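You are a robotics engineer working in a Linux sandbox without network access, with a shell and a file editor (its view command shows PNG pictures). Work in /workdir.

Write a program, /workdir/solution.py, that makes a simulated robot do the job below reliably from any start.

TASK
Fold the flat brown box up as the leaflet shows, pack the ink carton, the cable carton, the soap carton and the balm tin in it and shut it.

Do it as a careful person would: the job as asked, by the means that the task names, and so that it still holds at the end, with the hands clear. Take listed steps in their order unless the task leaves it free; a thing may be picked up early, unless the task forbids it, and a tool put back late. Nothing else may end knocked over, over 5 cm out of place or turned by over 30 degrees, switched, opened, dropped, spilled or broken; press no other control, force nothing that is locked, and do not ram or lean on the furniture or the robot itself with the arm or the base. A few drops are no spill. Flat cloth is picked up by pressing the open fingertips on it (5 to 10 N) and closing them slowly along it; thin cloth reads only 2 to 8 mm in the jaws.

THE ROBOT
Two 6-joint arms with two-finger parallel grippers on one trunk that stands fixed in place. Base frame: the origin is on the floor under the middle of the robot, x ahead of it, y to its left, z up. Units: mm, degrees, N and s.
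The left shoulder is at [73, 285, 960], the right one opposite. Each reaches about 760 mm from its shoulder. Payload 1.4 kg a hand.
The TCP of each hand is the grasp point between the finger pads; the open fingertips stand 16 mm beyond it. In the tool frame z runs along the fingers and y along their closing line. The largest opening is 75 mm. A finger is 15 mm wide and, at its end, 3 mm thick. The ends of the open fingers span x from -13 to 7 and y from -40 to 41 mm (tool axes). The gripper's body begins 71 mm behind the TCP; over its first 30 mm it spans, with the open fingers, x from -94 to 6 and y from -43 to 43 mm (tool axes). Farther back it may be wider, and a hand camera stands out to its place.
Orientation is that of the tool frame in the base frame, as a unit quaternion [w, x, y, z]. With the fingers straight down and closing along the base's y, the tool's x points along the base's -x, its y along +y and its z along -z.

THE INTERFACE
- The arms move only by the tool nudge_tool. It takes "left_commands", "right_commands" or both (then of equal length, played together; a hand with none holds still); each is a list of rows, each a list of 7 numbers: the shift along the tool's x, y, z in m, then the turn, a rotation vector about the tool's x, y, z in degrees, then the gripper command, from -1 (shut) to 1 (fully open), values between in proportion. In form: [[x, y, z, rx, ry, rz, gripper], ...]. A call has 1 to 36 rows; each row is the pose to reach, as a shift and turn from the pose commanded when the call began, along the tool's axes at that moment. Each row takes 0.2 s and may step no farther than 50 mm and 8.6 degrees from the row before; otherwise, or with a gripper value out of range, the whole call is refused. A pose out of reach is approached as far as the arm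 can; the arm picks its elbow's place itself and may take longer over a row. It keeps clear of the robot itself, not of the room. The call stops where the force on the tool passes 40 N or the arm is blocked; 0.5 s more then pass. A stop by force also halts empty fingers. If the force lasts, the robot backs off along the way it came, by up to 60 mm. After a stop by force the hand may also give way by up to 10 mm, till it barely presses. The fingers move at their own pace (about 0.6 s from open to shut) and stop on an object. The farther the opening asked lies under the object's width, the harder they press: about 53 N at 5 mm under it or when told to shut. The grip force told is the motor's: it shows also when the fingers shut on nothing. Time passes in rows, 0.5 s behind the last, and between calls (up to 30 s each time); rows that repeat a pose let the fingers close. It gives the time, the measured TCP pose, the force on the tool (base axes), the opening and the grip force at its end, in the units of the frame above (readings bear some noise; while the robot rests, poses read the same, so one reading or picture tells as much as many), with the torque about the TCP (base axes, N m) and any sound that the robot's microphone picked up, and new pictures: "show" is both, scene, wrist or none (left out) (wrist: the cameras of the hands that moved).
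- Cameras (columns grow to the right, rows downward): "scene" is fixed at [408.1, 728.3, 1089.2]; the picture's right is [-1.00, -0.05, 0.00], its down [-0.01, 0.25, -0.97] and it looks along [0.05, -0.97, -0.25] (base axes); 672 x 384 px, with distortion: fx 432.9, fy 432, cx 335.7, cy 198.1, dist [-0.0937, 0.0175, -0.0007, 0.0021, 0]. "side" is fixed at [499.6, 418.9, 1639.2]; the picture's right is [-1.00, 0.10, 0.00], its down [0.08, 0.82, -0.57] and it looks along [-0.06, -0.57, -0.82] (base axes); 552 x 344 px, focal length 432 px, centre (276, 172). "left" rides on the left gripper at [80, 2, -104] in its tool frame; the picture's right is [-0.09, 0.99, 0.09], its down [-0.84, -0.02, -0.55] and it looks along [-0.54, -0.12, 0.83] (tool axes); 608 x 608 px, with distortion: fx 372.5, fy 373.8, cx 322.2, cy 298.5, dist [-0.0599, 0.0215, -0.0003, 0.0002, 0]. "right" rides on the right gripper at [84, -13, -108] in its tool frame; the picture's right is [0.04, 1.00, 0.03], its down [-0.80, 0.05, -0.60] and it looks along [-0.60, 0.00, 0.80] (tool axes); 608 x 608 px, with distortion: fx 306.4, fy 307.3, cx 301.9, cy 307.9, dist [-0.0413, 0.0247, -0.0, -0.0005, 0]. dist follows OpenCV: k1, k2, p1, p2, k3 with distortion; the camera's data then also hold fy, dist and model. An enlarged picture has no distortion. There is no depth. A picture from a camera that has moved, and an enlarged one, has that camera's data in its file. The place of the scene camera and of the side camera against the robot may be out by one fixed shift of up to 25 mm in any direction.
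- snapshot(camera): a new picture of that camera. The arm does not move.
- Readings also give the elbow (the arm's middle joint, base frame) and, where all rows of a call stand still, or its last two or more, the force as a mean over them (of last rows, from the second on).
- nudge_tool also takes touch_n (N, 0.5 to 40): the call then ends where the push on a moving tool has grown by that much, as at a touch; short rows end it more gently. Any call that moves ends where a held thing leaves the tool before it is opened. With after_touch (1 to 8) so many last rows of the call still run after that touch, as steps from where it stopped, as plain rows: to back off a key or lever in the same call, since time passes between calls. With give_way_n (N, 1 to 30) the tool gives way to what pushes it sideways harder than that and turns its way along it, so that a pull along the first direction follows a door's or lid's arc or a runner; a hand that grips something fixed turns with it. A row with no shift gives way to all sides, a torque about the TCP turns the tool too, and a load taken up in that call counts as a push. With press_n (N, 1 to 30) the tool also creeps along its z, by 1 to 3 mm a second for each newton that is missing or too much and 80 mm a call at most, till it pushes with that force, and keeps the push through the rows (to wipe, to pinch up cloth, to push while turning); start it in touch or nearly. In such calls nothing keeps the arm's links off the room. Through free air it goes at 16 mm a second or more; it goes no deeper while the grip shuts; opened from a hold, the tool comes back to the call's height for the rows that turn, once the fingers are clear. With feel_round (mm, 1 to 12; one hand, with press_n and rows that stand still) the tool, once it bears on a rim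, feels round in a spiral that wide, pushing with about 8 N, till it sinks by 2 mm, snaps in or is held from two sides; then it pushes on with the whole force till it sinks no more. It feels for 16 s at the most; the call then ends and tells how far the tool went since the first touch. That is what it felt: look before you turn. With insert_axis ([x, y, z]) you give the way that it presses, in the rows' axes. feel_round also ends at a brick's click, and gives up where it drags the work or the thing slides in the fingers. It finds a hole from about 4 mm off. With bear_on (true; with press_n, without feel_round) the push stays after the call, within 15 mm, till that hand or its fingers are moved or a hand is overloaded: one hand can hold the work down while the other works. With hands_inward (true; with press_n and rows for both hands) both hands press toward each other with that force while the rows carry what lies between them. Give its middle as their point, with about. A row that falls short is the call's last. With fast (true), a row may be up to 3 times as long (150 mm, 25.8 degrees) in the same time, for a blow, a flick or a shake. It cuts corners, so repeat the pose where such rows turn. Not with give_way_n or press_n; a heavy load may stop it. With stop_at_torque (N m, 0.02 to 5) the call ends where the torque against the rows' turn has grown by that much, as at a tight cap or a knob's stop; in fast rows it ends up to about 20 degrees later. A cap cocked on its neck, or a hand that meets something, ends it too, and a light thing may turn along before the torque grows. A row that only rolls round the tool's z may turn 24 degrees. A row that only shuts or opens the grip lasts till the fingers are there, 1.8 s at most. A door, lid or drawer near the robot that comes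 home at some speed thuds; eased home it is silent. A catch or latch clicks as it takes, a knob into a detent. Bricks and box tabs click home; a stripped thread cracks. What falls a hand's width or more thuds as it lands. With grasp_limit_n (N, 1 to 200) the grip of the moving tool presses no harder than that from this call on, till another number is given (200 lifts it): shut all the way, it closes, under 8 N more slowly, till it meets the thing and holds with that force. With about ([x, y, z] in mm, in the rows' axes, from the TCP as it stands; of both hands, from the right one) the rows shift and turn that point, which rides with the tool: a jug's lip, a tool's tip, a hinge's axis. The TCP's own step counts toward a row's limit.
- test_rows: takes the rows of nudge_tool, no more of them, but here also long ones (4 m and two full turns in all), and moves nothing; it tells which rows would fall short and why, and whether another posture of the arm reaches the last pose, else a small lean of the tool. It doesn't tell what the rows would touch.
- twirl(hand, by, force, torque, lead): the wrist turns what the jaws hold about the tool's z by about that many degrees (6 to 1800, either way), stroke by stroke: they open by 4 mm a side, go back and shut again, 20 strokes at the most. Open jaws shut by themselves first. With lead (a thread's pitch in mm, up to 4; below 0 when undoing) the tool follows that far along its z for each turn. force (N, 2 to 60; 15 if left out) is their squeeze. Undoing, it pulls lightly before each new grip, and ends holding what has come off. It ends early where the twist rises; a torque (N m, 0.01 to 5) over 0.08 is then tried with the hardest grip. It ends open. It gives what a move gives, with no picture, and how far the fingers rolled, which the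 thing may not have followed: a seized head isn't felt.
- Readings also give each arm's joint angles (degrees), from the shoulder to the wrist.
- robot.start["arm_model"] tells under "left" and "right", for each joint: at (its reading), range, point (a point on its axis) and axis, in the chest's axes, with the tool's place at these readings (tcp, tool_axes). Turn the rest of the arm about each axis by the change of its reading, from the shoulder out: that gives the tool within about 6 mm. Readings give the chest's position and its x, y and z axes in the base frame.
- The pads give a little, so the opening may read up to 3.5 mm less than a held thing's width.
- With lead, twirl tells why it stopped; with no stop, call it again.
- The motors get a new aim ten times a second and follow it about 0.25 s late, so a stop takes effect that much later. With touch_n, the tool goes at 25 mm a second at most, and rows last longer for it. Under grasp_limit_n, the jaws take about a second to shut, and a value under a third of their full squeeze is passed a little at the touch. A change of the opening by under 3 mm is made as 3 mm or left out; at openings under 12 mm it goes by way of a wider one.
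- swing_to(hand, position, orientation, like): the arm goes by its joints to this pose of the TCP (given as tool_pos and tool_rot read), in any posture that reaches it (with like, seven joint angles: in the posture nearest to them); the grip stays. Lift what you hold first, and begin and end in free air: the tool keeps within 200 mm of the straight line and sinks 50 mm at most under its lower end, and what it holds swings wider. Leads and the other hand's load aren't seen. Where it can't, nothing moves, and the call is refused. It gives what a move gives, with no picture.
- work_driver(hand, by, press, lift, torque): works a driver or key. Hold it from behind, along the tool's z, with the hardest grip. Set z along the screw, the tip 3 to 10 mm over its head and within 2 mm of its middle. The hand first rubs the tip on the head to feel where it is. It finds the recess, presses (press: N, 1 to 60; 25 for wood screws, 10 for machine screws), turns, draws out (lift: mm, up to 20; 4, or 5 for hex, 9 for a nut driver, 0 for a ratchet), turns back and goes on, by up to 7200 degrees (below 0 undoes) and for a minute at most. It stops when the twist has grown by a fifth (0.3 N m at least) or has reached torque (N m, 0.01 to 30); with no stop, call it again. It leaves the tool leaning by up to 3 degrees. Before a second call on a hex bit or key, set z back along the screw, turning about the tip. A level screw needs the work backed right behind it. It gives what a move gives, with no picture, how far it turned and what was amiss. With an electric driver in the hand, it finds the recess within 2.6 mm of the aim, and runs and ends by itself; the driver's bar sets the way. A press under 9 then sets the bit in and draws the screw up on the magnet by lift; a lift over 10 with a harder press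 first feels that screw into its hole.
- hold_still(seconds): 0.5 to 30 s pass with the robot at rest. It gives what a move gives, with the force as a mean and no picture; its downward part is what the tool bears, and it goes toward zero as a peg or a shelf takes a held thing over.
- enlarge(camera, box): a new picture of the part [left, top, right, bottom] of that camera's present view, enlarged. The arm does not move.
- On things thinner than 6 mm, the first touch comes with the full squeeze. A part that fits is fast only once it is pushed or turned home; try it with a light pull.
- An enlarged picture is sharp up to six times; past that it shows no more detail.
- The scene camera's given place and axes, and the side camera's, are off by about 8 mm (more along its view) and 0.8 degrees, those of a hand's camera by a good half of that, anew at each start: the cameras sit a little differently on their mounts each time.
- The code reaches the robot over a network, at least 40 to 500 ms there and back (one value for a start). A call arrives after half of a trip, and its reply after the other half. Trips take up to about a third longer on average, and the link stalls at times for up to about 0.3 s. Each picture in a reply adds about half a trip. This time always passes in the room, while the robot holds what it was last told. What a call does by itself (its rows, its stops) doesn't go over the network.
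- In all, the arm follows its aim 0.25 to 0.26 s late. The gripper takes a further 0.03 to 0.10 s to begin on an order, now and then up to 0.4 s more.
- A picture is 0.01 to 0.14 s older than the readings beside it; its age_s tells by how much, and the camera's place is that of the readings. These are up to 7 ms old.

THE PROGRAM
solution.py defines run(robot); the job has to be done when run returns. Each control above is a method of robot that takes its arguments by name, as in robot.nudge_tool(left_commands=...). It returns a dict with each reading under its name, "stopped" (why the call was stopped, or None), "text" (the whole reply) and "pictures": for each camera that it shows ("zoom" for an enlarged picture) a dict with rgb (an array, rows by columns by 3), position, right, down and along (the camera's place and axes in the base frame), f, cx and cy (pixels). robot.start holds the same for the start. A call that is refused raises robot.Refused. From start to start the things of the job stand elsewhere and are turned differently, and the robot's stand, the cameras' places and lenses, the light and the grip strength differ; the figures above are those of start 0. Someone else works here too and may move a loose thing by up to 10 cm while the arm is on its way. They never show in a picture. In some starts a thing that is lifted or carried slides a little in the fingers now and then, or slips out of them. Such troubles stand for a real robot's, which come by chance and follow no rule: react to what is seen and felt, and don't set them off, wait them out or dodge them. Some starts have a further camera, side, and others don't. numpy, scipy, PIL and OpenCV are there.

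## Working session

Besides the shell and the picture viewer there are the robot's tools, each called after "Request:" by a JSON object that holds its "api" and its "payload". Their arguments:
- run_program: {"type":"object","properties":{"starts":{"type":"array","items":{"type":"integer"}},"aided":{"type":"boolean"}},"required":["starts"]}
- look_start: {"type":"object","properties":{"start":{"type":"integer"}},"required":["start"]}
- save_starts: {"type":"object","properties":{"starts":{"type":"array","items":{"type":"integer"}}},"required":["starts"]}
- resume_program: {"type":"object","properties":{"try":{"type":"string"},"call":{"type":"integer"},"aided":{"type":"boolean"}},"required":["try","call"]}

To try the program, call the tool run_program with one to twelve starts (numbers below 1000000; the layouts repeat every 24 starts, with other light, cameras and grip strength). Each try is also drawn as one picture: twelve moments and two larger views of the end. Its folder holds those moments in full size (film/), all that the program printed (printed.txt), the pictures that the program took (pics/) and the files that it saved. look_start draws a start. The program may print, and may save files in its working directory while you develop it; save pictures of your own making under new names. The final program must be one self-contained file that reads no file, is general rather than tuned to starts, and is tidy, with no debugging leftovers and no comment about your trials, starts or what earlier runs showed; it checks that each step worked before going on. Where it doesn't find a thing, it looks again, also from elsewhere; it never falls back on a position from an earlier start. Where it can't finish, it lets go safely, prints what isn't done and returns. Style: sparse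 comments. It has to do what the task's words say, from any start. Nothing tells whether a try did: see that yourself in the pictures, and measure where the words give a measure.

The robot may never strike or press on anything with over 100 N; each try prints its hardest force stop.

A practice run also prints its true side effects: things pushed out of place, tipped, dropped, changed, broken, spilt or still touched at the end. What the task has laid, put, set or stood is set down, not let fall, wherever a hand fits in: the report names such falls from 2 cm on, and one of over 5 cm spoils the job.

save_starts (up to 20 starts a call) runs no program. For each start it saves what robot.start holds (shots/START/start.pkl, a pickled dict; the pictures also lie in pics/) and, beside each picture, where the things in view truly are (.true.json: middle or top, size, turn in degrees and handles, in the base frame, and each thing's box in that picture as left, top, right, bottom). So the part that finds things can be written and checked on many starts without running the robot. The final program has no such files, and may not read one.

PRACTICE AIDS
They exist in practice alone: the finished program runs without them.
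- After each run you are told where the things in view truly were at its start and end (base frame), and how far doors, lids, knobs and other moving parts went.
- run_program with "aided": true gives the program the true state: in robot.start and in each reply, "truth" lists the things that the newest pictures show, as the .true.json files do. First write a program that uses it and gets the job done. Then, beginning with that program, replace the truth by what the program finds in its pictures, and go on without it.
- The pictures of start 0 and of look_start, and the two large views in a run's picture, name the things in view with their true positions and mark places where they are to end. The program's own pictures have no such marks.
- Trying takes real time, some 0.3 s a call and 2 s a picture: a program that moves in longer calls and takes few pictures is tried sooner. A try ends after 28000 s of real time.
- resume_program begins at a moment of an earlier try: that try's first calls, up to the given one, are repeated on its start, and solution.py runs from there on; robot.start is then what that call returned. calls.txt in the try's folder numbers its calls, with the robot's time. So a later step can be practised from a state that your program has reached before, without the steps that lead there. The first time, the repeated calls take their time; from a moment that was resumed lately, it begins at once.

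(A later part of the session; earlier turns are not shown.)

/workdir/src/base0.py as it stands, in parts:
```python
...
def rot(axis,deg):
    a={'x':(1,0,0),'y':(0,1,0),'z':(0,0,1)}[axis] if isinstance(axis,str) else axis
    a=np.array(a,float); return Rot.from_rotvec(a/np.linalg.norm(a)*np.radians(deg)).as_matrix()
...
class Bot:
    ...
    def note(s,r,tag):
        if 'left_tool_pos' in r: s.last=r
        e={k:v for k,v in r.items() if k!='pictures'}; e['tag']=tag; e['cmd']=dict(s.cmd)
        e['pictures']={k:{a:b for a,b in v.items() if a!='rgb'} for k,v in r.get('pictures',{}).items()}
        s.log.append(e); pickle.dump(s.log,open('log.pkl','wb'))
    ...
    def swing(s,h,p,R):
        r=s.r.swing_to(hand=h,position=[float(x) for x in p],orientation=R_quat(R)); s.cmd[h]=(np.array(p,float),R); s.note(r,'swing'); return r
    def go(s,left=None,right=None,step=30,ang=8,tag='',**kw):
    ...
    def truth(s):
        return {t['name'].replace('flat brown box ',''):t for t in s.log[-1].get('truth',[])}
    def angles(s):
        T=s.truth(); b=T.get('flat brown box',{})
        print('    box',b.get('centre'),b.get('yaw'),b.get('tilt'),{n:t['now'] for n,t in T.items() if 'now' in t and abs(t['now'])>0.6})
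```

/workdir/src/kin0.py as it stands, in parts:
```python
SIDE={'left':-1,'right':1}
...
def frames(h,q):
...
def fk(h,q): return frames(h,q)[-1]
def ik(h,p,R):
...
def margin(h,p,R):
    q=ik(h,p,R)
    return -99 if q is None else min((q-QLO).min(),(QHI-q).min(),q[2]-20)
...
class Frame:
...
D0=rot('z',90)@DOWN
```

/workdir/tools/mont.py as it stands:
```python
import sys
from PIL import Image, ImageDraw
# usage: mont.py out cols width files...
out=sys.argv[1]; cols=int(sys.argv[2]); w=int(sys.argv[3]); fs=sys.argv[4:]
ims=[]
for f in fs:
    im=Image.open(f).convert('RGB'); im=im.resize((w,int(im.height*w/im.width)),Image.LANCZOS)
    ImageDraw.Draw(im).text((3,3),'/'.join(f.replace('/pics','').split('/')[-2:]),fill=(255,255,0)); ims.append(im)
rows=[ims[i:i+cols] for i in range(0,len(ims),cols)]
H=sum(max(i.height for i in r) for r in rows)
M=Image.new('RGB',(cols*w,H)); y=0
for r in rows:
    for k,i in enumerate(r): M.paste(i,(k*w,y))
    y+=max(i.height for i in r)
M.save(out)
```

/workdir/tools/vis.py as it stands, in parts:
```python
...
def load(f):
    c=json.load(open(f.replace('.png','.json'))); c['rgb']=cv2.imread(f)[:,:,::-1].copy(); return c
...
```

View /tmp/m.png

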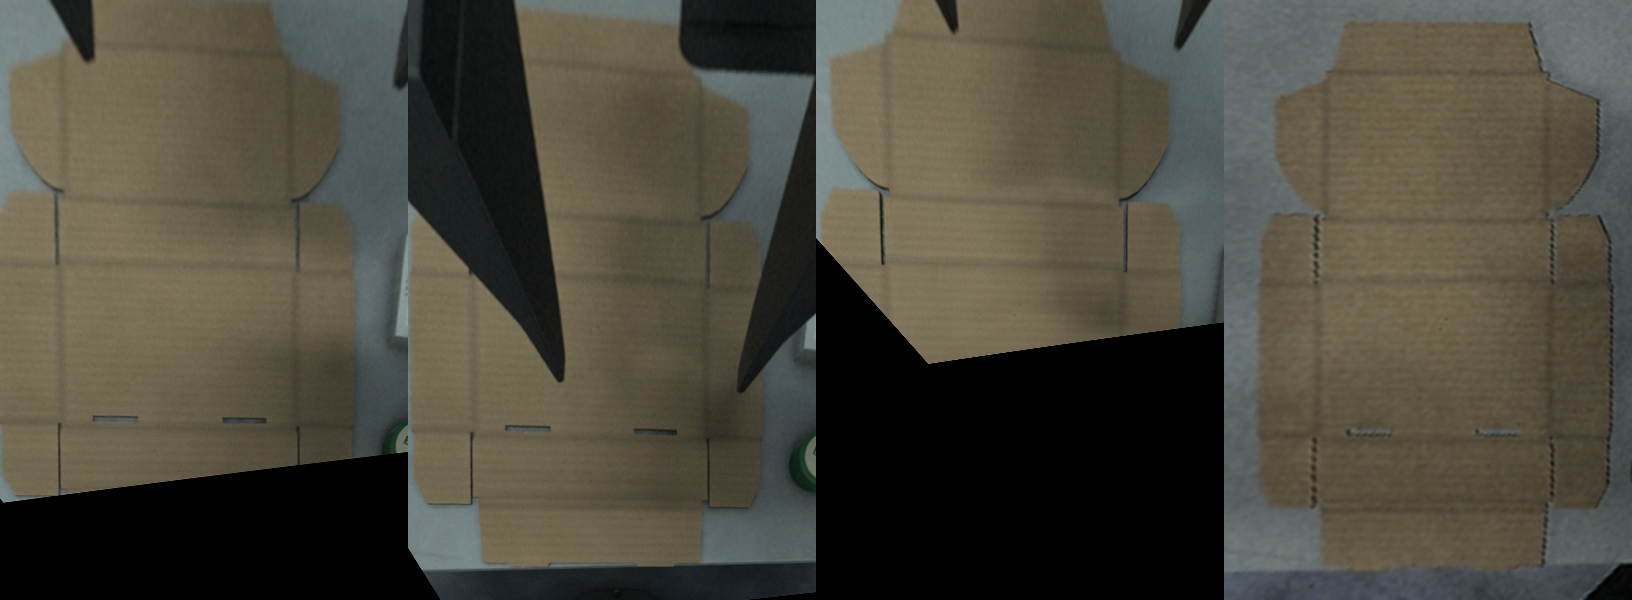

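```bash
cd /workdir
cat > src/e2.py <<'E'
def run(robot):
    b=Bot(robot); F=Frame(b.truth()['flat brown box'])
    PL=rot('y',-25)@rot('x',25)@D0; P=rot('y',25)@rot('x',25)@D0
    b.go(right=[F([150,0,70],P,-1)],left=[F([-50,0,70],PL,-1)])
    b.go(left=[F([-50,0,20],PL)],right=[F([150,0,25],P)])
    b.go(left=[F([-50,0,-6],PL)],right=[F([150,0,3],P)],step=5,show='both',tag='down')
    b.go(right=[F([128,0,3],P)],step=5,tag='in');b.angles()
    for z in (6,9,14,25,35):
        b.go(right=[F([128,0,z],P)],step=1.5,tag='up',show='both' if z in(14,35) else None); b.angles()
    b.go(right=[F([115,0,35],P)],step=5,tag='in');b.angles()
    b.go(right=[F([140,0,20],P)],step=8); b.angles()
    for x in (100,90,80,70,60):
        b.go(right=[F([x,0,25],P)],step=8,show='scene'); b.angles()
        b.go(right=[F([140,0,20],P)],step=8); b.angles()
    b.note(robot.hold_still(seconds=5),'h'); b.angles()
    b.note(robot.hold_still(seconds=10),'h'); b.angles()
E
cat > tools/o.sh <<'E'
#!/bin/bash
cd /workdir; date; d=$(ls -d runs/*|sort -V|tail -1); echo $d; ls $d/pics | grep -v 'json\|^000' | sed 's/.png//' | tr '\n' ' '; echo; tail -n ${1:-100} $d/out.txt
E
chmod +x tools/o.sh; cat src/base0.py src/kin0.py src/e2.py > solution.py
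```

```text
(no output)
```

Request:
{"api": "run_program", "payload": {"starts": [19], "aided": true}}

```text
start 19: the program ran to its end; ended at 62 s after 23 calls; force stops 1, the hardest at 42 N; side effects: flat box is still touched; picture: runs/007_start19/film.png
truly, at the start (base frame, mm): flat brown box middle [431.0, 29.0, 742.0], turned -87.0 degrees; ink carton middle [458.0, 304.0, 750.0], turned -101.0 degrees; flat brown box inside top [433.0, 30.0, 744.0], turned -87.0 degrees; cable carton middle [485.0, -168.0, 749.0], turned -94.0 degrees; soap carton middle [331.0, 285.0, 750.0], turned -9.0 degrees; balm tin middle [356.0, -170.0, 750.0], turned -111.0 degrees; flat brown box right front ear middle [345.0, -96.0, 742.0], turned to -0.0 degrees (shut 90.0, open 0.0); flat brown box left front ear middle [333.0, 146.0, 742.0], turned to -0.0 degrees (shut 90.0, open 0.0); flat brown box inner wall middle [283.0, 22.0, 742.0], turned to -0.0 degrees (shut 90.0, open 0.0); flat brown box wall top middle [311.0, 24.0, 742.0], turned to -0.0 degrees (shut 90.0, open 0.0); flat brown box front wall middle [339.0, 25.0, 742.0], turned to -0.0 degrees (shut 90.0, open 0.0); flat brown box left side middle [425.0, 151.0, 742.0], turned to 0.0 degrees (shut 90.0, open 0.0); flat brown box right side middle [437.0, -92.0, 742.0], turned to 0.0 degrees (shut 90.0, open 0.0); flat brown box left back ear middle [516.0, 155.0, 742.0], turned to 0.0 degrees (shut 90.0, open 0.0); flat brown box right back ear middle [528.0, -87.0, 742.0], turned to 0.0 degrees (shut 90.0, open 0.0); flat brown box back wall middle [523.0, 34.0, 742.0], turned to -0.0 degrees (shut 90.0, open 0.0)
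truly, at the end (base frame, mm): flat brown box middle [436.0, 34.0, 743.0], turned -88.0 degrees; ink carton middle [458.0, 304.0, 750.0], turned -101.0 degrees; flat brown box inside top [438.0, 34.0, 744.0], turned -88.0 degrees; cable carton middle [485.0, -168.0, 749.0], turned -94.0 degrees; soap carton middle [331.0, 285.0, 750.0], turned -9.0 degrees; balm tin middle [356.0, -170.0, 750.0], turned -111.0 degrees; flat brown box right side middle [440.0, -87.0, 743.0], turned to -0.0 degrees (shut 90.0, open 0.0); flat brown box left side middle [432.0, 156.0, 743.0], turned to 0.0 degrees (shut 90.0, open 0.0); flat brown box right front ear middle [348.0, -90.0, 743.0], turned to 0.9 degrees (shut 90.0, open 0.0); flat brown box front wall middle [344.0, 32.0, 743.0], turned to -0.0 degrees (shut 90.0, open 0.0); flat brown box right back ear middle [531.0, -84.0, 743.0], turned to 0.2 degrees (shut 90.0, open 0.0); flat brown box left front ear middle [340.0, 153.0, 743.0], turned to 0.0 degrees (shut 90.0, open 0.0); flat brown box back wall middle [528.0, 37.0, 743.0], turned to -0.0 degrees (shut 90.0, open 0.0); flat brown box wall top middle [316.0, 31.0, 743.0], turned to 0.0 degrees (shut 90.0, open 0.0); flat brown box left back ear middle [524.0, 159.0, 743.0], turned to 0.0 degrees (shut 90.0, open 0.0); flat brown box inner wall middle [288.0, 30.0, 743.0], turned to 0.0 degrees (shut 90.0, open 0.0)
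truly, parts that move: flat brown box right front ear turns from 90 (shut) to 0 (open) degrees: -0 at the start, -0 to 0.9 on the way, 0.9 at the end; flat brown box left front ear turns from 90 (shut) to 0 (open) degrees: -0 at the start, -0 to -0 on the way, 0 at the end; flat brown box inner wall turns from 90 (shut) to 0 (open) degrees: -0 at the start, -0 to -0 on the way, 0 at the end; flat brown box wall top turns from 90 (shut) to 0 (open) degrees: -0 at the start, -0 to -0 on the way, 0 at the end; flat brown box front wall turns from 90 (shut) to 0 (open) degrees: -0 at the start, -0 to -0 on the way, -0 at the end; flat brown box left side turns from 90 (shut) to 0 (open) degrees: 0 at the start, 0 to 0 on the way, 0 at the end; flat brown box right side turns from 90 (shut) to 0 (open) degrees: 0 at the start, 0 to 0 on the way, -0 at the end; flat brown box left back ear turns from 90 (shut) to 0 (open) degrees: 0 at the start, 0 to 0 on the way, 0 at the end
```

```bash
/workdir/tools/o.sh
```

```text
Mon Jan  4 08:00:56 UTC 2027
runs/007_start19
003_left 003_right 003_scene 008_right 008_scene 010_right 010_scene 013_scene 015_scene 017_scene 019_scene 021_scene 
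1 t=2.5  l p [419.3  88.7 823.9] d [-2.   4.  -0.2] dR [ 0.9  0.2 -0.4] F [-0.3, 1.3, 3.3] gap 0.0 38.2 
1 t=2.5  r p [ 431.5 -131.7  823.6] d [-0.9 -4.4 -0.5] dR [-0.7  0.7 -1. ] F [0.0, 0.4, 2.7] gap 0.0 38.0 
2 t=3.7  l p [419.   88.9 774.6] d [-2.3  4.2  0.5] dR [ 0.8  0.6 -0.3] F [-0.1, 0.8, 3.4] gap 0.0 38.1 
2 t=3.7  r p [ 432.  -130.3  779.9] d [-0.4 -3.   0.8] dR [-0.5  0.8 -0.5] F [0.2, -0.5, 2.7] gap 0.0 38.8 
3 t=5.6 down l p [424.2  84.4 752.3] d [ 2.9 -0.3  4.2] dR [-0.2 -0.6 -0.4] F [-1.6, 2.0, 8.5] gap 0.0 37.9 
3 t=5.6 down r p [ 431.2 -128.6  761.9] d [-1.2 -1.3  4.8] dR [ 0.2  0.7 -0.2] F [-6.8, -7.3, 17.4] gap 0.0 38.3 
   > stops so far: 1, the hardest at 42 N
   > stopped in row 5 (right hand): the force on the tool passed its limit at 42 N (the readings are from after the stop); the commanded pose is now the measured one
STOPPED in stopped in row 5 (right hand): the force on the tool passed its limit at 42 N (the readings are from after the stop); the commanded pose is now the measured one
4 t=7.5 in r p [ 430.8 -124.2  763.4] d [0. 0. 0.] dR [0. 0. 0.] F [-0.6, -1.2, 8.1] gap 0.0 0.0 
    box [436.0, 31.0, 743.0] -88.0 0 {'right front ear': 0.9}
   > stops so far: 1, the hardest at 42 N
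5 t=10.9 up r p [ 428.9 -120.7  759.8] d [ -2.4 -15.4  -0.3] dR [-3.3  0.9 -0.3] F [-6.3, -17.7, 31.4] gap 0.4 2.1 
    box [436.0, 31.0, 743.0] -88.0 0 {'right front ear': 0.9}
   > stops so far: 1, the hardest at 42 N
6 t=12.0 up r p [ 429.7 -120.4  761.7] d [ -1.6 -15.1  -1.4] dR [-3.2  0.7 -0.3] F [-5.7, -16.4, 27.3] gap 0.4 2.7 
    box [436.0, 31.0, 743.0] -88.0 0 {'right front ear': 0.9}
   > stops so far: 1, the hardest at 42 N
7 t=13.6 up r p [ 430.1 -120.4  763.4] d [ -1.2 -15.1  -4.7] dR [-3.6  0.2 -0.4] F [-1.7, -12.3, 15.7] gap 0.4 2.5 
    box [436.0, 31.0, 743.0] -88.0 0 {'right front ear': 0.9}
   > stops so far: 1, the hardest at 42 N
8 t=16.1 up r p [ 432.2 -107.8  773.6] d [ 0.9 -2.5 -5.5] dR [-0.8 -0.4  0.2] F [1.9, 0.7, -4.2] gap 0.0 0.1 
    box [436.0, 34.0, 743.0] -88.0 0 {'right front ear': 0.9}
   > stops so far: 1, the hardest at 42 N
9 t=18.2 up r p [ 432.2 -108.   783.7] d [ 0.9 -2.7 -5.4] dR [-0.8 -0.4  0.2] F [0.6, 0.1, -4.8] gap 0.0 0.0 
    box [436.0, 34.0, 743.0] -88.0 0 {'right front ear': 0.9}
   > stops so far: 1, the hardest at 42 N
10 t=19.7 in r p [430.7 -93.  786.7] d [ 0.1 -0.7 -2.4] dR [ 0.1 -0.4  0.9] F [-4.3, -1.6, 2.4] gap 0.0 0.1 
    box [436.0, 34.0, 743.0] -88.0 0 {'right front ear': 0.9}
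   > stops so far: 1, the hardest at 42 N
11 t=21.2  r p [ 429.8 -118.8  771.1] d [-2.1 -1.5 -3. ] dR [-0.7  0.6 -0.5] F [0.0, 0.7, 3.6] gap 0.0 0.1 
    box [436.0, 34.0, 743.0] -88.0 0 {'right front ear': 0.9}
   > stops so far: 1, the hardest at 42 N
12 t=23.1  r p [429.1 -77.  778. ] d [-0.7  0.3 -1.1] dR [ 0.2 -0.4  1. ] F [-4.5, -3.5, 2.9] gap 0.0 0.1 
    box [436.0, 34.0, 743.0] -88.0 0 {'right front ear': 0.9}
   > stops so far: 1, the hardest at 42 N
13 t=25.1  r p [ 429.9 -119.8  769. ] d [-2.  -2.5 -5.1] dR [-0.8  0.7 -0.6] F [5.6, 3.2, -4.0] gap 0.0 0.1 
    box [436.0, 34.0, 743.0] -88.0 0 {'right front ear': 0.9}
   > stops so far: 1, the hardest at 42 N
14 t=27.2  r p [428.4 -65.9 778.5] d [-0.9  1.5 -0.6] dR [ 0.3 -0.5  1.1] F [-6.2, -3.0, 2.0] gap 0.0 0.1 
    box [436.0, 34.0, 743.0] -88.0 0 {'right front ear': 0.9}
   > stops so far: 1, the hardest at 42 N
15 t=29.4  r p [ 428.4 -119.6  768.5] d [-3.5 -2.3 -5.6] dR [-0.7  0.9 -0.5] F [4.5, 2.1, -3.1] gap 0.0 0.0 
    box [436.0, 34.0, 743.0] -88.0 0 {'right front ear': 0.9}
   > stops so far: 1, the hardest at 42 N
16 t=31.8  r p [427.6 -57.1 777.5] d [-1.2  0.3 -1.6] dR [ 0.3 -0.4  1. ] F [-5.4, -2.6, 2.9] gap 0.0 0.1 
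    box [436.0, 34.0, 743.0] -88.0 0 {'right front ear': 0.9}
   > stops so far: 1, the hardest at 42 N
17 t=34.3  r p [ 429.3 -120.3  767.6] d [-2.6 -3.  -6.5] dR [-0.8  1.  -0.7] F [3.8, 2.1, -3.1] gap 0.0 0.0 
    box [436.0, 34.0, 743.0] -88.0 0 {'right front ear': 0.9}
   > stops so far: 1, the hardest at 42 N
18 t=36.8  r p [427.1 -45.9 777.8] d [-1.1  1.5 -1.3] dR [ 0.3 -0.5  1.1] F [-5.5, -3.7, 2.6] gap 0.0 0.1 
    box [436.0, 34.0, 743.0] -88.0 0 {'right front ear': 0.9}
   > stops so far: 1, the hardest at 42 N
19 t=39.4  r p [ 430.  -120.3  768.8] d [-1.9 -3.  -5.3] dR [-0.8  1.  -0.7] F [5.3, 1.0, -4.5] gap 0.0 0.0 
    box [436.0, 34.0, 743.0] -88.0 0 {'right front ear': 0.9}
   > stops so far: 1, the hardest at 42 N
20 t=42.3  r p [428.5 -36.6 779.1] d [ 0.8  0.8 -0. ] dR [ 0.4 -0.6  1. ] F [-6.3, -3.5, 1.8] gap 0.0 0.0 
    box [436.0, 34.0, 743.0] -88.0 0 {'right front ear': 0.9}
   > stops so far: 1, the hardest at 42 N
21 t=45.3  r p [ 428.9 -119.8  767.6] d [-3.  -2.5 -6.5] dR [-0.8  1.1 -0.7] F [5.5, 2.9, -3.1] gap 0.0 0.0 
    box [436.0, 34.0, 743.0] -88.0 0 {'right front ear': 0.9}
    box [436.0, 34.0, 743.0] -88.0 0 {'right front ear': 0.9}
    box [436.0, 34.0, 743.0] -88.0 0 {'right front ear': 0.9}
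```

```bash
cd /workdir; d=runs/007_start19/pics; python3 tools/mont.py /tmp/m2.png 3 500 $d/003_{left,right}.png $d/008_right.png
```

```text
(no output)
```

View /tmp/m2.png

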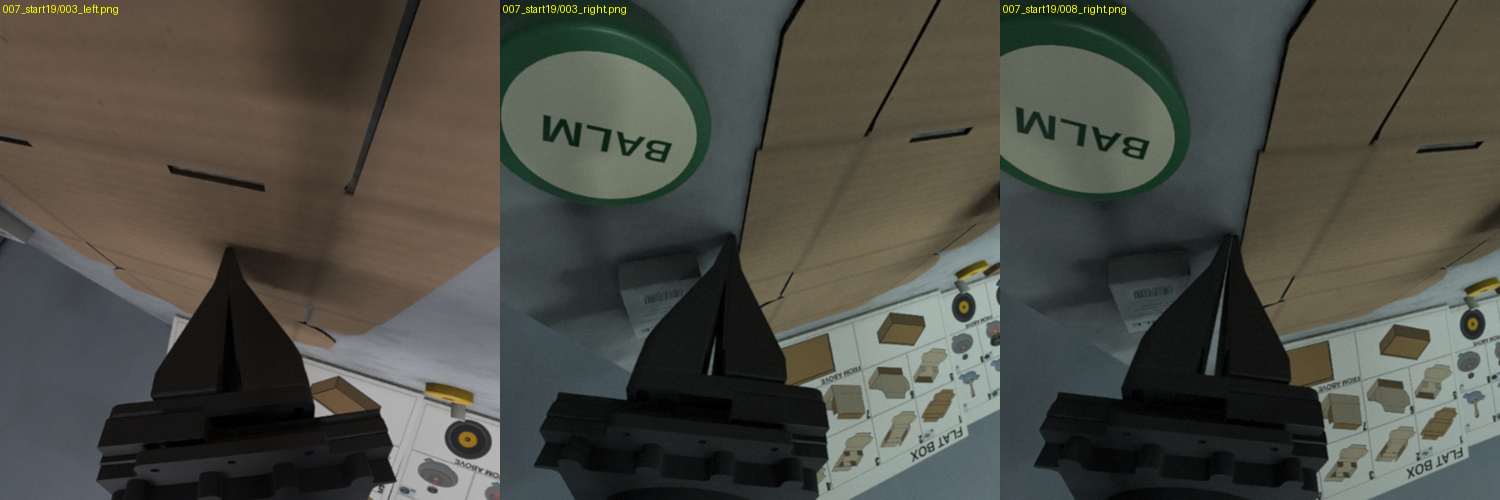

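```bash
cd /workdir; d=runs/007_start19; cat $d/pics/003_right.json; echo; cat $d/pics/008_right.json; echo; cat $d/pics/010_right.json; echo; head -12 $d/calls.txt; python3 tools/mont.py /tmp/m2.png 3 500 $d/pics/010_right.png $d/film/0{2,3}*
```

```text
{"position": [308.4, -162.0, 817.7], "right": [-0.2006, 0.9189, 0.3397], "down": [0.5084, -0.1988, 0.8379], "along": [0.8375, 0.3408, -0.4272], "f": 356.5, "cx": 309.3, "cy": 294.0, "fy": 356.2, "dist": [-0.011, 0.0018, 0.0003, 0.0006, 0], "model": "radial", "age_s": 0.038}
{"position": [306.9, -150.2, 819.9], "right": [-0.2011, 0.9399, 0.2762], "down": [0.5015, -0.1434, 0.8532], "along": [0.8415, 0.31, -0.4425], "f": 356.5, "cx": 309.3, "cy": 294.0, "fy": 356.2, "dist": [-0.011, 0.0018, 0.0003, 0.0006, 0], "model": "radial", "age_s": 0.023}
{"position": [308.5, -142.0, 837.5], "right": [-0.2151, 0.9224, 0.321], "down": [0.4937, -0.1808, 0.8507], "along": [0.8427, 0.3414, -0.4164], "f": 356.5, "cx": 309.3, "cy": 294.0, "fy": 356.2, "dist": [-0.011, 0.0018, 0.0003, 0.0006, 0], "model": "radial", "age_s": 0.048}
1 2.5 s nudge_tool
2 3.7 s nudge_tool
3 5.6 s nudge_tool
4 7.5 s nudge_tool
5 10.9 s nudge_tool
6 12.0 s nudge_tool
7 13.6 s nudge_tool
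8 16.1 s nudge_tool
9 18.2 s nudge_tool
10 19.7 s nudge_tool
11 21.2 s nudge_tool
12 23.1 s nudge_tool
```

View /tmp/m2.png

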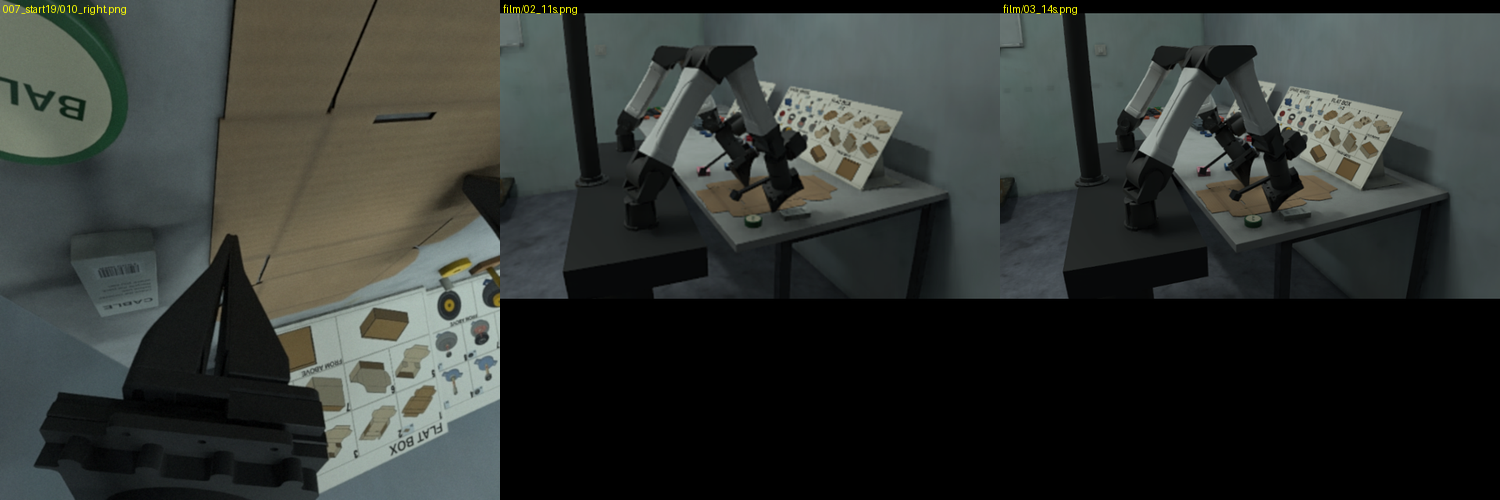

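```bash
cd /workdir; cat >> src/kin0.py <<'E'
def jac(h,q,tip=(0,0,0)):
    m=SIDE[h]; fr=frames(h,q); p=fr[5][0]+fr[5][1]@np.array(tip,float)
    ax=[m*fr[0][1][:,2],fr[1][1][:,1],fr[2][1][:,1],fr[3][1][:,1],m*fr[4][1][:,0],m*fr[5][1][:,2]]
    pt=[f[0] for f in fr[:5]]+[fr[4][0]]
    return np.array([np.r_[np.cross(a,p-o)/1000,a] for a,o in zip(ax,pt)]).T
E
cat src/base0.py src/kin0.py > /tmp/l.py; cat >> /tmp/l.py <<'E'
print=builtins.print
np.set_printoptions(precision=2)
for run,lim in(('006_start19',35),('007_start19',22)):
  L=pickle.load(open(f'runs/{run}/log.pkl','rb'))
  for h in SIDE:
    D=[];T=[];M=[];qp=None
    for i,e in enumerate(L[:lim]):
        if h+'_tool_pos' not in e: continue
        q=np.delete(e[h+'_joint angles'],2); qc=ik(h,*e['cmd'][h])
        t=-jac(h,q).T@np.r_[e[h+'_wrist_force'],e[h+'_torque']]
        if qp is not None and abs(qc-qp).max()>.01:
            D.append(qc-q);T.append(t);M.append(qc-qp)
            if run[2]=='6' and h=='right' and (i<6 or i>26): print(i,'move',qc-qp,'err',qc-q,'tau',t)
        qp=qc
    D=np.array(D);T=np.array(T)
    if len(D)>8: print(run,h,[np.round(np.polyfit(np.radians(D[:,j]),T[:,j],1),2) for j in range(6)])
E
python3 /tmp/l.py
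```

```text
006_start19 left [array([92.71,  0.37]), array([204.19,   0.87]), array([131.27,  -0.55]), array([12.15, -0.48]), array([ 1.55, -0.11]), array([9.13, 0.08])]
1 move [  0.41  14.69 -27.86  -0.96  13.65  -0.8 ] err [ 0.18  0.43 -0.45 -0.02  1.09 -0.6 ] tau [ 0.3  -0.91 -2.19 -1.86  0.01  0.17]
2 move [  5.69  -6.32  18.52  -0.87 -10.05   7.37] err [-0.03 -0.68  0.98 -0.89 -0.96  0.66] tau [-0.09  0.41  2.1   1.77 -0.01 -0.18]
3 move [-6.58 13.36 -6.44 -3.73 -3.84 -6.47] err [-0.01  0.58 -0.06 -0.62 -1.   -0.71] tau [-0.38 -0.8  -2.42 -1.98  0.02  0.21]
4 move [ -6.47   9.13  -9.56 -24.25  17.6  -10.36] err [ 0.02 -0.39  1.18 -1.47  0.7  -0.46] tau [-0.26  1.04  0.74  0.19  0.11 -0.07]
5 move [-10.2  -24.47  49.88 -28.53  -5.86 -12.24] err [ 0.02 -0.36  0.36 -1.2  -0.56 -0.8 ] tau [-0.16  0.06  1.82  1.27  0.05 -0.17]
27 move [ 0.35 -0.93 -0.63  1.63  0.16  0.32] err [ 0.17 -0.12 -0.06  0.35 -0.19  0.48] tau [ 0.28 -1.65 -1.23 -0.42 -0.1   0.09]
28 move [ 0.85 -0.66 -1.22  2.05  0.39  0.77] err [ 0.22 -0.18  0.02  0.31  0.09  0.46] tau [ 0.23 -1.7  -1.31 -0.41 -0.05  0.06]
29 move [ 1.16  0.71 -1.28  0.82  0.52  1.06] err [ 0.17  0.43 -0.15  0.43  0.62  0.52] tau [ 0.23 -0.48 -2.21 -1.39 -0.08  0.19]
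30 move [ 1.37  0.9  -1.63  1.04  0.61  1.26] err [ 0.04  0.42 -0.38  0.58  0.63  0.38] tau [ 0.24 -0.28 -1.97 -1.27 -0.12  0.21]
31 move [ 1.47  1.04 -1.9   1.21  0.65  1.37] err [ 0.12  0.47 -0.29  0.59  0.58  0.35] tau [ 0.23  0.27 -0.62 -0.48 -0.06  0.1 ]
32 move [-6.39 -4.27  7.09 -4.22 -2.89 -5.87] err [ 0.03 -0.2  -0.   -0.73 -0.5  -0.72] tau [-0.27 -0.12  1.49  1.04  0.11 -0.14]
34 move [ 7.79  5.76 -8.92  4.91  3.5   7.17] err [ 0.02  0.46 -0.12  0.58  0.7   0.46] tau [ 0.58 -0.16 -1.98 -1.36 -0.21  0.22]
006_start19 right [array([70.19, -0.08]), array([247.69,   0.12]), array([114.61,   0.13]), array([-3.27, -0.43]), array([ 9.56, -0.09]), array([7.84, 0.06])]
007_start19 right [array([97.38,  0.27]), array([174.07,   1.52]), array([203.07,   0.51]), array([-6.65, -0.2 ]), array([23.22,  0.09]), array([ 8.12, -0.04])]
```

```bash
cd /workdir; cat > src/e3.py <<'E'
def jpath(b,h,q1,g=None,extra=2):
    q0=ik(h,*b.cmd[h]); n=max(1,int(np.ceil(abs(q1-q0).sum()/8)))
    return [(*fk(h,q0+(q1-q0)*min(1,k/n)),g) for k in range(1,n+1+extra)]
def run(robot):
    b=Bot(robot); F=Frame(b.truth()['flat brown box']); rng=np.random.default_rng(1)
    PARK=np.array([-20,10,90,60,90,0.])
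    for h in SIDE: b.swing(h,*fk(h,PARK))
    for h in SIDE:
        m=SIDE[h]; n=0
        while n<26:
            R=rot('y',m*rng.uniform(-10,50))@rot('x',rng.uniform(-15,35))@rot('z',m*rng.uniform(-60,150))@D0
            p,R,_=F([rng.uniform(-100,100)+m*60,rng.uniform(-130,100),rng.uniform(60,150)],R)
            if margin(h,p,R)<8: continue
            c=p+R@[80,0,-104]; d=R@[-.35,0,.93]
            if d[2]>-.5: continue
            hit=F.R.T@(c+d*(F.p[2]-c[2])/d[2]-F.p)
            if abs(hit[0])>110 or not -120<hit[1]<150: continue
            path=jpath(b,h,ik(h,p,R),-1)
            if min(min((a+r@x)[2] for x in([0,0,16],[100,0,-100],[-94,43,-71],[-94,-43,-71])) for a,r,_ in path)<F.p[2]+45: continue
            b.go(**{h:path},step=48,ang=8.5,show='wrist',tag='free'); n+=1
            if n%4==0:
                q=ik(h,p,R)+rng.choice([-1,1],6)*np.array([.8,1,1,2,2,2])
                b.go(**{h:jpath(b,h,q)},show='wrist',tag='free')
        P=rot('x',22)@rot('z',m*35)@D0
        b.go(**{h:jpath(b,h,ik(h,*F([m*60,0,150],P)[:2]))},step=48,ang=8.5)
        b.go(**{h:[F([m*60,0,25],P)]*3},show='wrist',tag='free')
        for d in ([0,0,8],[0,0,4],[0,0,1],[0,0,-2],[8,0,-2],[-8,0,-2],[0,0,-2],[0,4,-2],[0,-6,-2]):
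            b.go(**{h:[F(np.array([m*60,0,3*m])+d,P)]*3},step=4,show='wrist',tag='press')
        b.go(**{h:[F([m*60,0,150],P)]})
        b.swing(h,*fk(h,PARK))
E
cat src/base0.py src/kin0.py src/e3.py > solution.py
```

```text
(no output)
```

Request:
{"api": "run_program", "payload": {"starts": [19,7], "aided": true}}

```text
start 19: the program ran to its end; ended at 378 s after 99 calls; force stops 0; side effects: none; picture: runs/008_start19/film.png
truly, at the start (base frame, mm): flat brown box middle [431.0, 29.0, 742.0], turned -87.0 degrees; ink carton middle [458.0, 304.0, 750.0], turned -101.0 degrees; flat brown box inside top [433.0, 30.0, 744.0], turned -87.0 degrees; cable carton middle [485.0, -168.0, 749.0], turned -94.0 degrees; soap carton middle [331.0, 285.0, 750.0], turned -9.0 degrees; balm tin middle [356.0, -170.0, 750.0], turned -111.0 degrees; flat brown box right front ear middle [345.0, -96.0, 742.0], turned to -0.0 degrees (shut 90.0, open 0.0); flat brown box left front ear middle [333.0, 146.0, 742.0], turned to -0.0 degrees (shut 90.0, open 0.0); flat brown box inner wall middle [283.0, 22.0, 742.0], turned to -0.0 degrees (shut 90.0, open 0.0); flat brown box wall top middle [311.0, 24.0, 742.0], turned to -0.0 degrees (shut 90.0, open 0.0); flat brown box front wall middle [339.0, 25.0, 742.0], turned to -0.0 degrees (shut 90.0, open 0.0); flat brown box left side middle [425.0, 151.0, 742.0], turned to 0.0 degrees (shut 90.0, open 0.0); flat brown box right side middle [437.0, -92.0, 742.0], turned to 0.0 degrees (shut 90.0, open 0.0); flat brown box left back ear middle [516.0, 155.0, 742.0], turned to 0.0 degrees (shut 90.0, open 0.0); flat brown box right back ear middle [528.0, -87.0, 742.0], turned to 0.0 degrees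 (shut 90.0, open 0.0); flat brown box back wall middle [523.0, 34.0, 742.0], turned to -0.0 degrees (shut 90.0, open 0.0)
truly, at the end (base frame, mm): flat brown box middle [432.0, 30.0, 743.0], turned -87.0 degrees; ink carton middle [458.0, 304.0, 750.0], turned -101.0 degrees; flat brown box inside top [433.0, 30.0, 744.0], turned -87.0 degrees; cable carton middle [485.0, -168.0, 749.0], turned -94.0 degrees; soap carton middle [331.0, 285.0, 750.0], turned -9.0 degrees; balm tin middle [356.0, -170.0, 750.0], turned -111.0 degrees; hub cover middle [577.0, 447.0, 754.0], turned 69.0 degrees; flat brown box left side middle [426.0, 151.0, 743.0], turned to 0.0 degrees (shut 90.0, open 0.0); flat brown box left front ear middle [333.0, 146.0, 743.0], turned to 0.0 degrees (shut 90.0, open 0.0); wheel tyre middle [569.0, 676.0, 753.0], turned -44.0 degrees; dust cap middle [679.0, 326.0, 747.0], turned 77.0 degrees; flat brown box left back ear middle [517.0, 155.0, 743.0], turned to 0.0 degrees (shut 90.0, open 0.0); axle sleeve middle [724.0, 462.0, 778.0], turned -66.0 degrees; flat brown box right front ear middle [345.0, -96.0, 743.0], turned to 0.0 degrees (shut 90.0, open 0.0); peg block middle [724.0, 462.0, 754.0], turned -66.0 degrees; flat brown box right side middle [438.0, -92.0, 743.0], turned to 0.0 degrees (shut 90.0, open 0.0)
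truly, parts that move: flat brown box right front ear turns from 90 (shut) to 0 (open) degrees: -0 at the start, -0 to -0 on the way, 0 at the end; flat brown box left front ear turns from 90 (shut) to 0 (open) degrees: -0 at the start, -0 to -0 on the way, 0 at the end; flat brown box inner wall turns from 90 (shut) to 0 (open) degrees: -0 at the start, -0 to -0 on the way, -0 at the end; flat brown box wall top turns from 90 (shut) to 0 (open) degrees: -0 at the start, -0 to -0 on the way, -0 at the end; flat brown box front wall turns from 90 (shut) to 0 (open) degrees: -0 at the start, -0 to -0 on the way, 0 at the end; flat brown box left side turns from 90 (shut) to 0 (open) degrees: 0 at the start, 0 to 0 on the way, 0 at the end; flat brown box right side turns from 90 (shut) to 0 (open) degrees: 0 at the start, 0 to 0 on the way, 0 at the end; flat brown box left back ear turns from 90 (shut) to 0 (open) degrees: 0 at the start, 0 to 0 on the way, 0 at the end

start 7: the program ran to its end; ended at 391 s after 99 calls; force stops 0; side effects: none; picture: runs/008_start7/film.png
truly, at the start (base frame, mm): flat brown box middle [395.0, -65.0, 737.0], turned -97.0 degrees; ink carton middle [460.0, 186.0, 746.0], turned 25.0 degrees; flat brown box inside top [396.0, -66.0, 739.0], turned -97.0 degrees; cable carton middle [295.0, 220.0, 745.0], turned -5.0 degrees; soap carton middle [381.0, -241.0, 747.0], turned -144.0 degrees; balm tin middle [483.0, -290.0, 745.0], turned -115.0 degrees; flat brown box left front ear middle [318.0, 67.0, 737.0], turned to -0.0 degrees (shut 90.0, open 0.0); flat brown box left side middle [410.0, 55.0, 737.0], turned to 0.0 degrees (shut 90.0, open 0.0); flat brown box front wall middle [304.0, -54.0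, 737.0], turned to -0.0 degrees (shut 90.0, open 0.0); flat brown box wall top middle [276.0, -50.0, 737.0], turned to -0.0 degrees (shut 90.0, open 0.0); flat brown box right side middle [380.0, -186.0, 737.0], turned to -0.0 degrees (shut 90.0, open 0.0); flat brown box right front ear middle [288.0, -175.0, 737.0], turned to 0.0 degrees (shut 90.0, open 0.0); flat brown box inner wall middle [248.0, -47.0, 737.0], turned to -0.0 degrees (shut 90.0, open 0.0); flat brown box left back ear middle [500.0, 44.0, 737.0], turned to 0.0 degrees (shut 90.0, open 0.0); flat brown box right back ear middle [470.0, -197.0, 737.0], turned to 0.0 degrees (shut 90.0, open 0.0); flat brown box back wall middle [486.0, -77.0, 737.0], turned to -0.0 degrees (shut 90.0, open 0.0)
truly, at the end (base frame, mm): flat brown box middle [395.0, -66.0, 737.0], turned -97.0 degrees; ink carton middle [460.0, 186.0, 746.0], turned 25.0 degrees; flat brown box inside top [397.0, -66.0, 739.0], turned -97.0 degrees; cable carton middle [295.0, 220.0, 745.0], turned -5.0 degrees; soap carton middle [381.0, -241.0, 747.0], turned -144.0 degrees; balm tin middle [483.0, -290.0, 745.0], turned -115.0 degrees; flat brown box right back ear middle [471.0, -198.0, 737.0], turned to 0.0 degrees (shut 90.0, open 0.0); flat brown box right side middle [380.0, -186.0, 737.0], turned to -0.0 degrees (shut 90.0, open 0.0); hub cover middle [639.0, 326.0, 749.0], turned 132.0 degrees; flat brown box right front ear middle [288.0, -175.0, 737.0], turned to 0.0 degrees (shut 90.0, open 0.0); flat brown box right lid wing middle [561.0, -198.0, 737.0], turned to 0.0 degrees (shut 90.0, open 0.0); wheel tyre middle [591.0, 658.0, 748.0], turned -101.0 degrees; ball bearing middle [720.0, 437.0, 741.0], turned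 -56.0 degrees; dust cap middle [664.0, 229.0, 742.0], turned 31.0 degrees; axle sleeve middle [755.0, 333.0, 773.0], turned -101.0 degrees; flat brown box back wall middle [486.0, -77.0, 737.0], turned to 0.0 degrees (shut 90.0, open 0.0)
truly, parts that move: flat brown box left front ear turns from 90 (shut) to 0 (open) degrees: -0 at the start, -0 to -0 on the way, 0 at the end; flat brown box left side turns from 90 (shut) to 0 (open) degrees: 0 at the start, 0 to 0 on the way, 0 at the end; flat brown box front wall turns from 90 (shut) to 0 (open) degrees: -0 at the start, -0 to -0 on the way, 0 at the end; flat brown box wall top turns from 90 (shut) to 0 (open) degrees: -0 at the start, -0 to -0 on the way, -0 at the end; flat brown box right side turns from 90 (shut) to 0 (open) degrees: -0 at the start, -0 to -0 on the way, -0 at the end; flat brown box right front ear turns from 90 (shut) to 0 (open) degrees: 0 at the start, 0 to 0 on the way, 0 at the end; flat brown box inner wall turns from 90 (shut) to 0 (open) degrees: -0 at the start, -0 to -0 on the way, -0 at the end; flat brown box left back ear turns from 90 (shut) to 0 (open) degrees: 0 at the start, 0 to 0 on the way, 0 at the end
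```

```bash
cd /workdir; ls runs; grep -h 'press\|>' runs/*8_start19/out.txt
```

```text
002_start0
003_start2
004_start2
005_start2
006_start19
007_start19
008_start19
008_start7
40 t=187.7 press l p [420.5  87.1 762.9] d [-1.4 -1.5  2.1] dR [-0.5  0.4  0. ] F [-0.2, 0.0, 2.5] gap 0.0 34.4 
41 t=189.1 press l p [420.   87.5 757. ] d [-1.9 -1.1  0.2] dR [-0.5  0.5  0.1] F [0.6, -1.6, 2.0] gap 0.0 34.2 
42 t=190.5 press l p [420.1  87.3 755.6] d [-1.8 -1.3  1.8] dR [-0.5  0.6  0. ] F [-1.3, 0.0, 4.0] gap 0.0 33.6 
43 t=192.0 press l p [420.5  88.6 754.7] d [-1.4 -0.   3.9] dR [-0.2  0.5  0.2] F [-2.0, 0.7, 9.4] gap 0.0 34.1 
44 t=193.7 press l p [419.5  85.9 754.7] d [-2.8  5.3  3.9] dR [ 1.5  0.3 -0.4] F [-6.0, 5.4, 10.6] gap 0.0 34.1 
45 t=195.7 press l p [421.3  90.4 754.6] d [-0.2 -6.2  3.8] dR [-1.1 -0.3  0.2] F [-0.9, -5.9, 9.2] gap 0.0 34.6 
46 t=197.6 press l p [420.8  88.7 754.8] d [-1.1  0.1  4. ] dR [-0.  -0.1 -0.1] F [-7.0, 3.5, 10.0] gap 0.0 34.4 
47 t=199.0 press l p [421.8  89.1 754.5] d [-4.1  0.3  3.7] dR [0.2 0.5 0. ] F [-8.7, 1.7, 11.4] gap 0.0 34.6 
48 t=200.8 press l p [420.1  87.7 754.5] d [ 4.2 -0.6  3.7] dR [ 0.2 -1.1 -0.3] F [2.6, -2.9, 6.5] gap 0.0 33.8 
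89 t=361.4 press r p [426.7 -30.5 769.1] d [-1.5  0.7  2.3] dR [0.1 0.4 0.4] F [0.8, 0.5, 2.7] gap 0.0 38.3 
90 t=362.9 press r p [426.4 -30.2 764.8] d [-1.8  1.   2. ] dR [0.1 0.4 0.4] F [-1.3, -0.1, 2.6] gap 0.0 38.5 
91 t=364.3 press r p [426.5 -30.5 763.1] d [-1.7  0.7  3.3] dR [-0.1  0.4  0.5] F [-0.6, -0.2, 6.4] gap 0.0 38.6 
92 t=365.7 press r p [427.3 -31.7 762. ] d [-0.9 -0.5  5.2] dR [-0.5  0.1  0.3] F [-5.3, -3.7, 10.0] gap 0.0 38.9 
93 t=367.3 press r p [427.9 -33.6 762.3] d [-0.7  5.6  5.5] dR [ 0.5 -0.2  0.1] F [-0.1, 6.5, 12.0] gap 0.0 38.3 
94 t=369.4 press r p [426.2 -29.1 762. ] d [-1.5 -5.9  5.2] dR [-1.8  0.3  0.6] F [-6.4, -6.6, 9.4] gap 0.0 38.9 
95 t=371.0 press r p [427.6 -32.3 762.1] d [-0.6 -1.1  5.3] dR [-1.1 -0.3  0.2] F [1.1, 5.4, 8.6] gap 0.0 38.8 
96 t=372.4 press r p [428.4 -32.4 762.1] d [-3.7 -1.4  5.3] dR [-1.   0.6  0.1] F [-8.4, -4.4, 10.3] gap 0.0 38.9 
97 t=374.2 press r p [426.8 -31.6 762.5] d [ 4.6 -0.1  5.7] dR [-0.6 -1.   0.3] F [2.9, 4.1, 8.6] gap 0.0 38.1 
```

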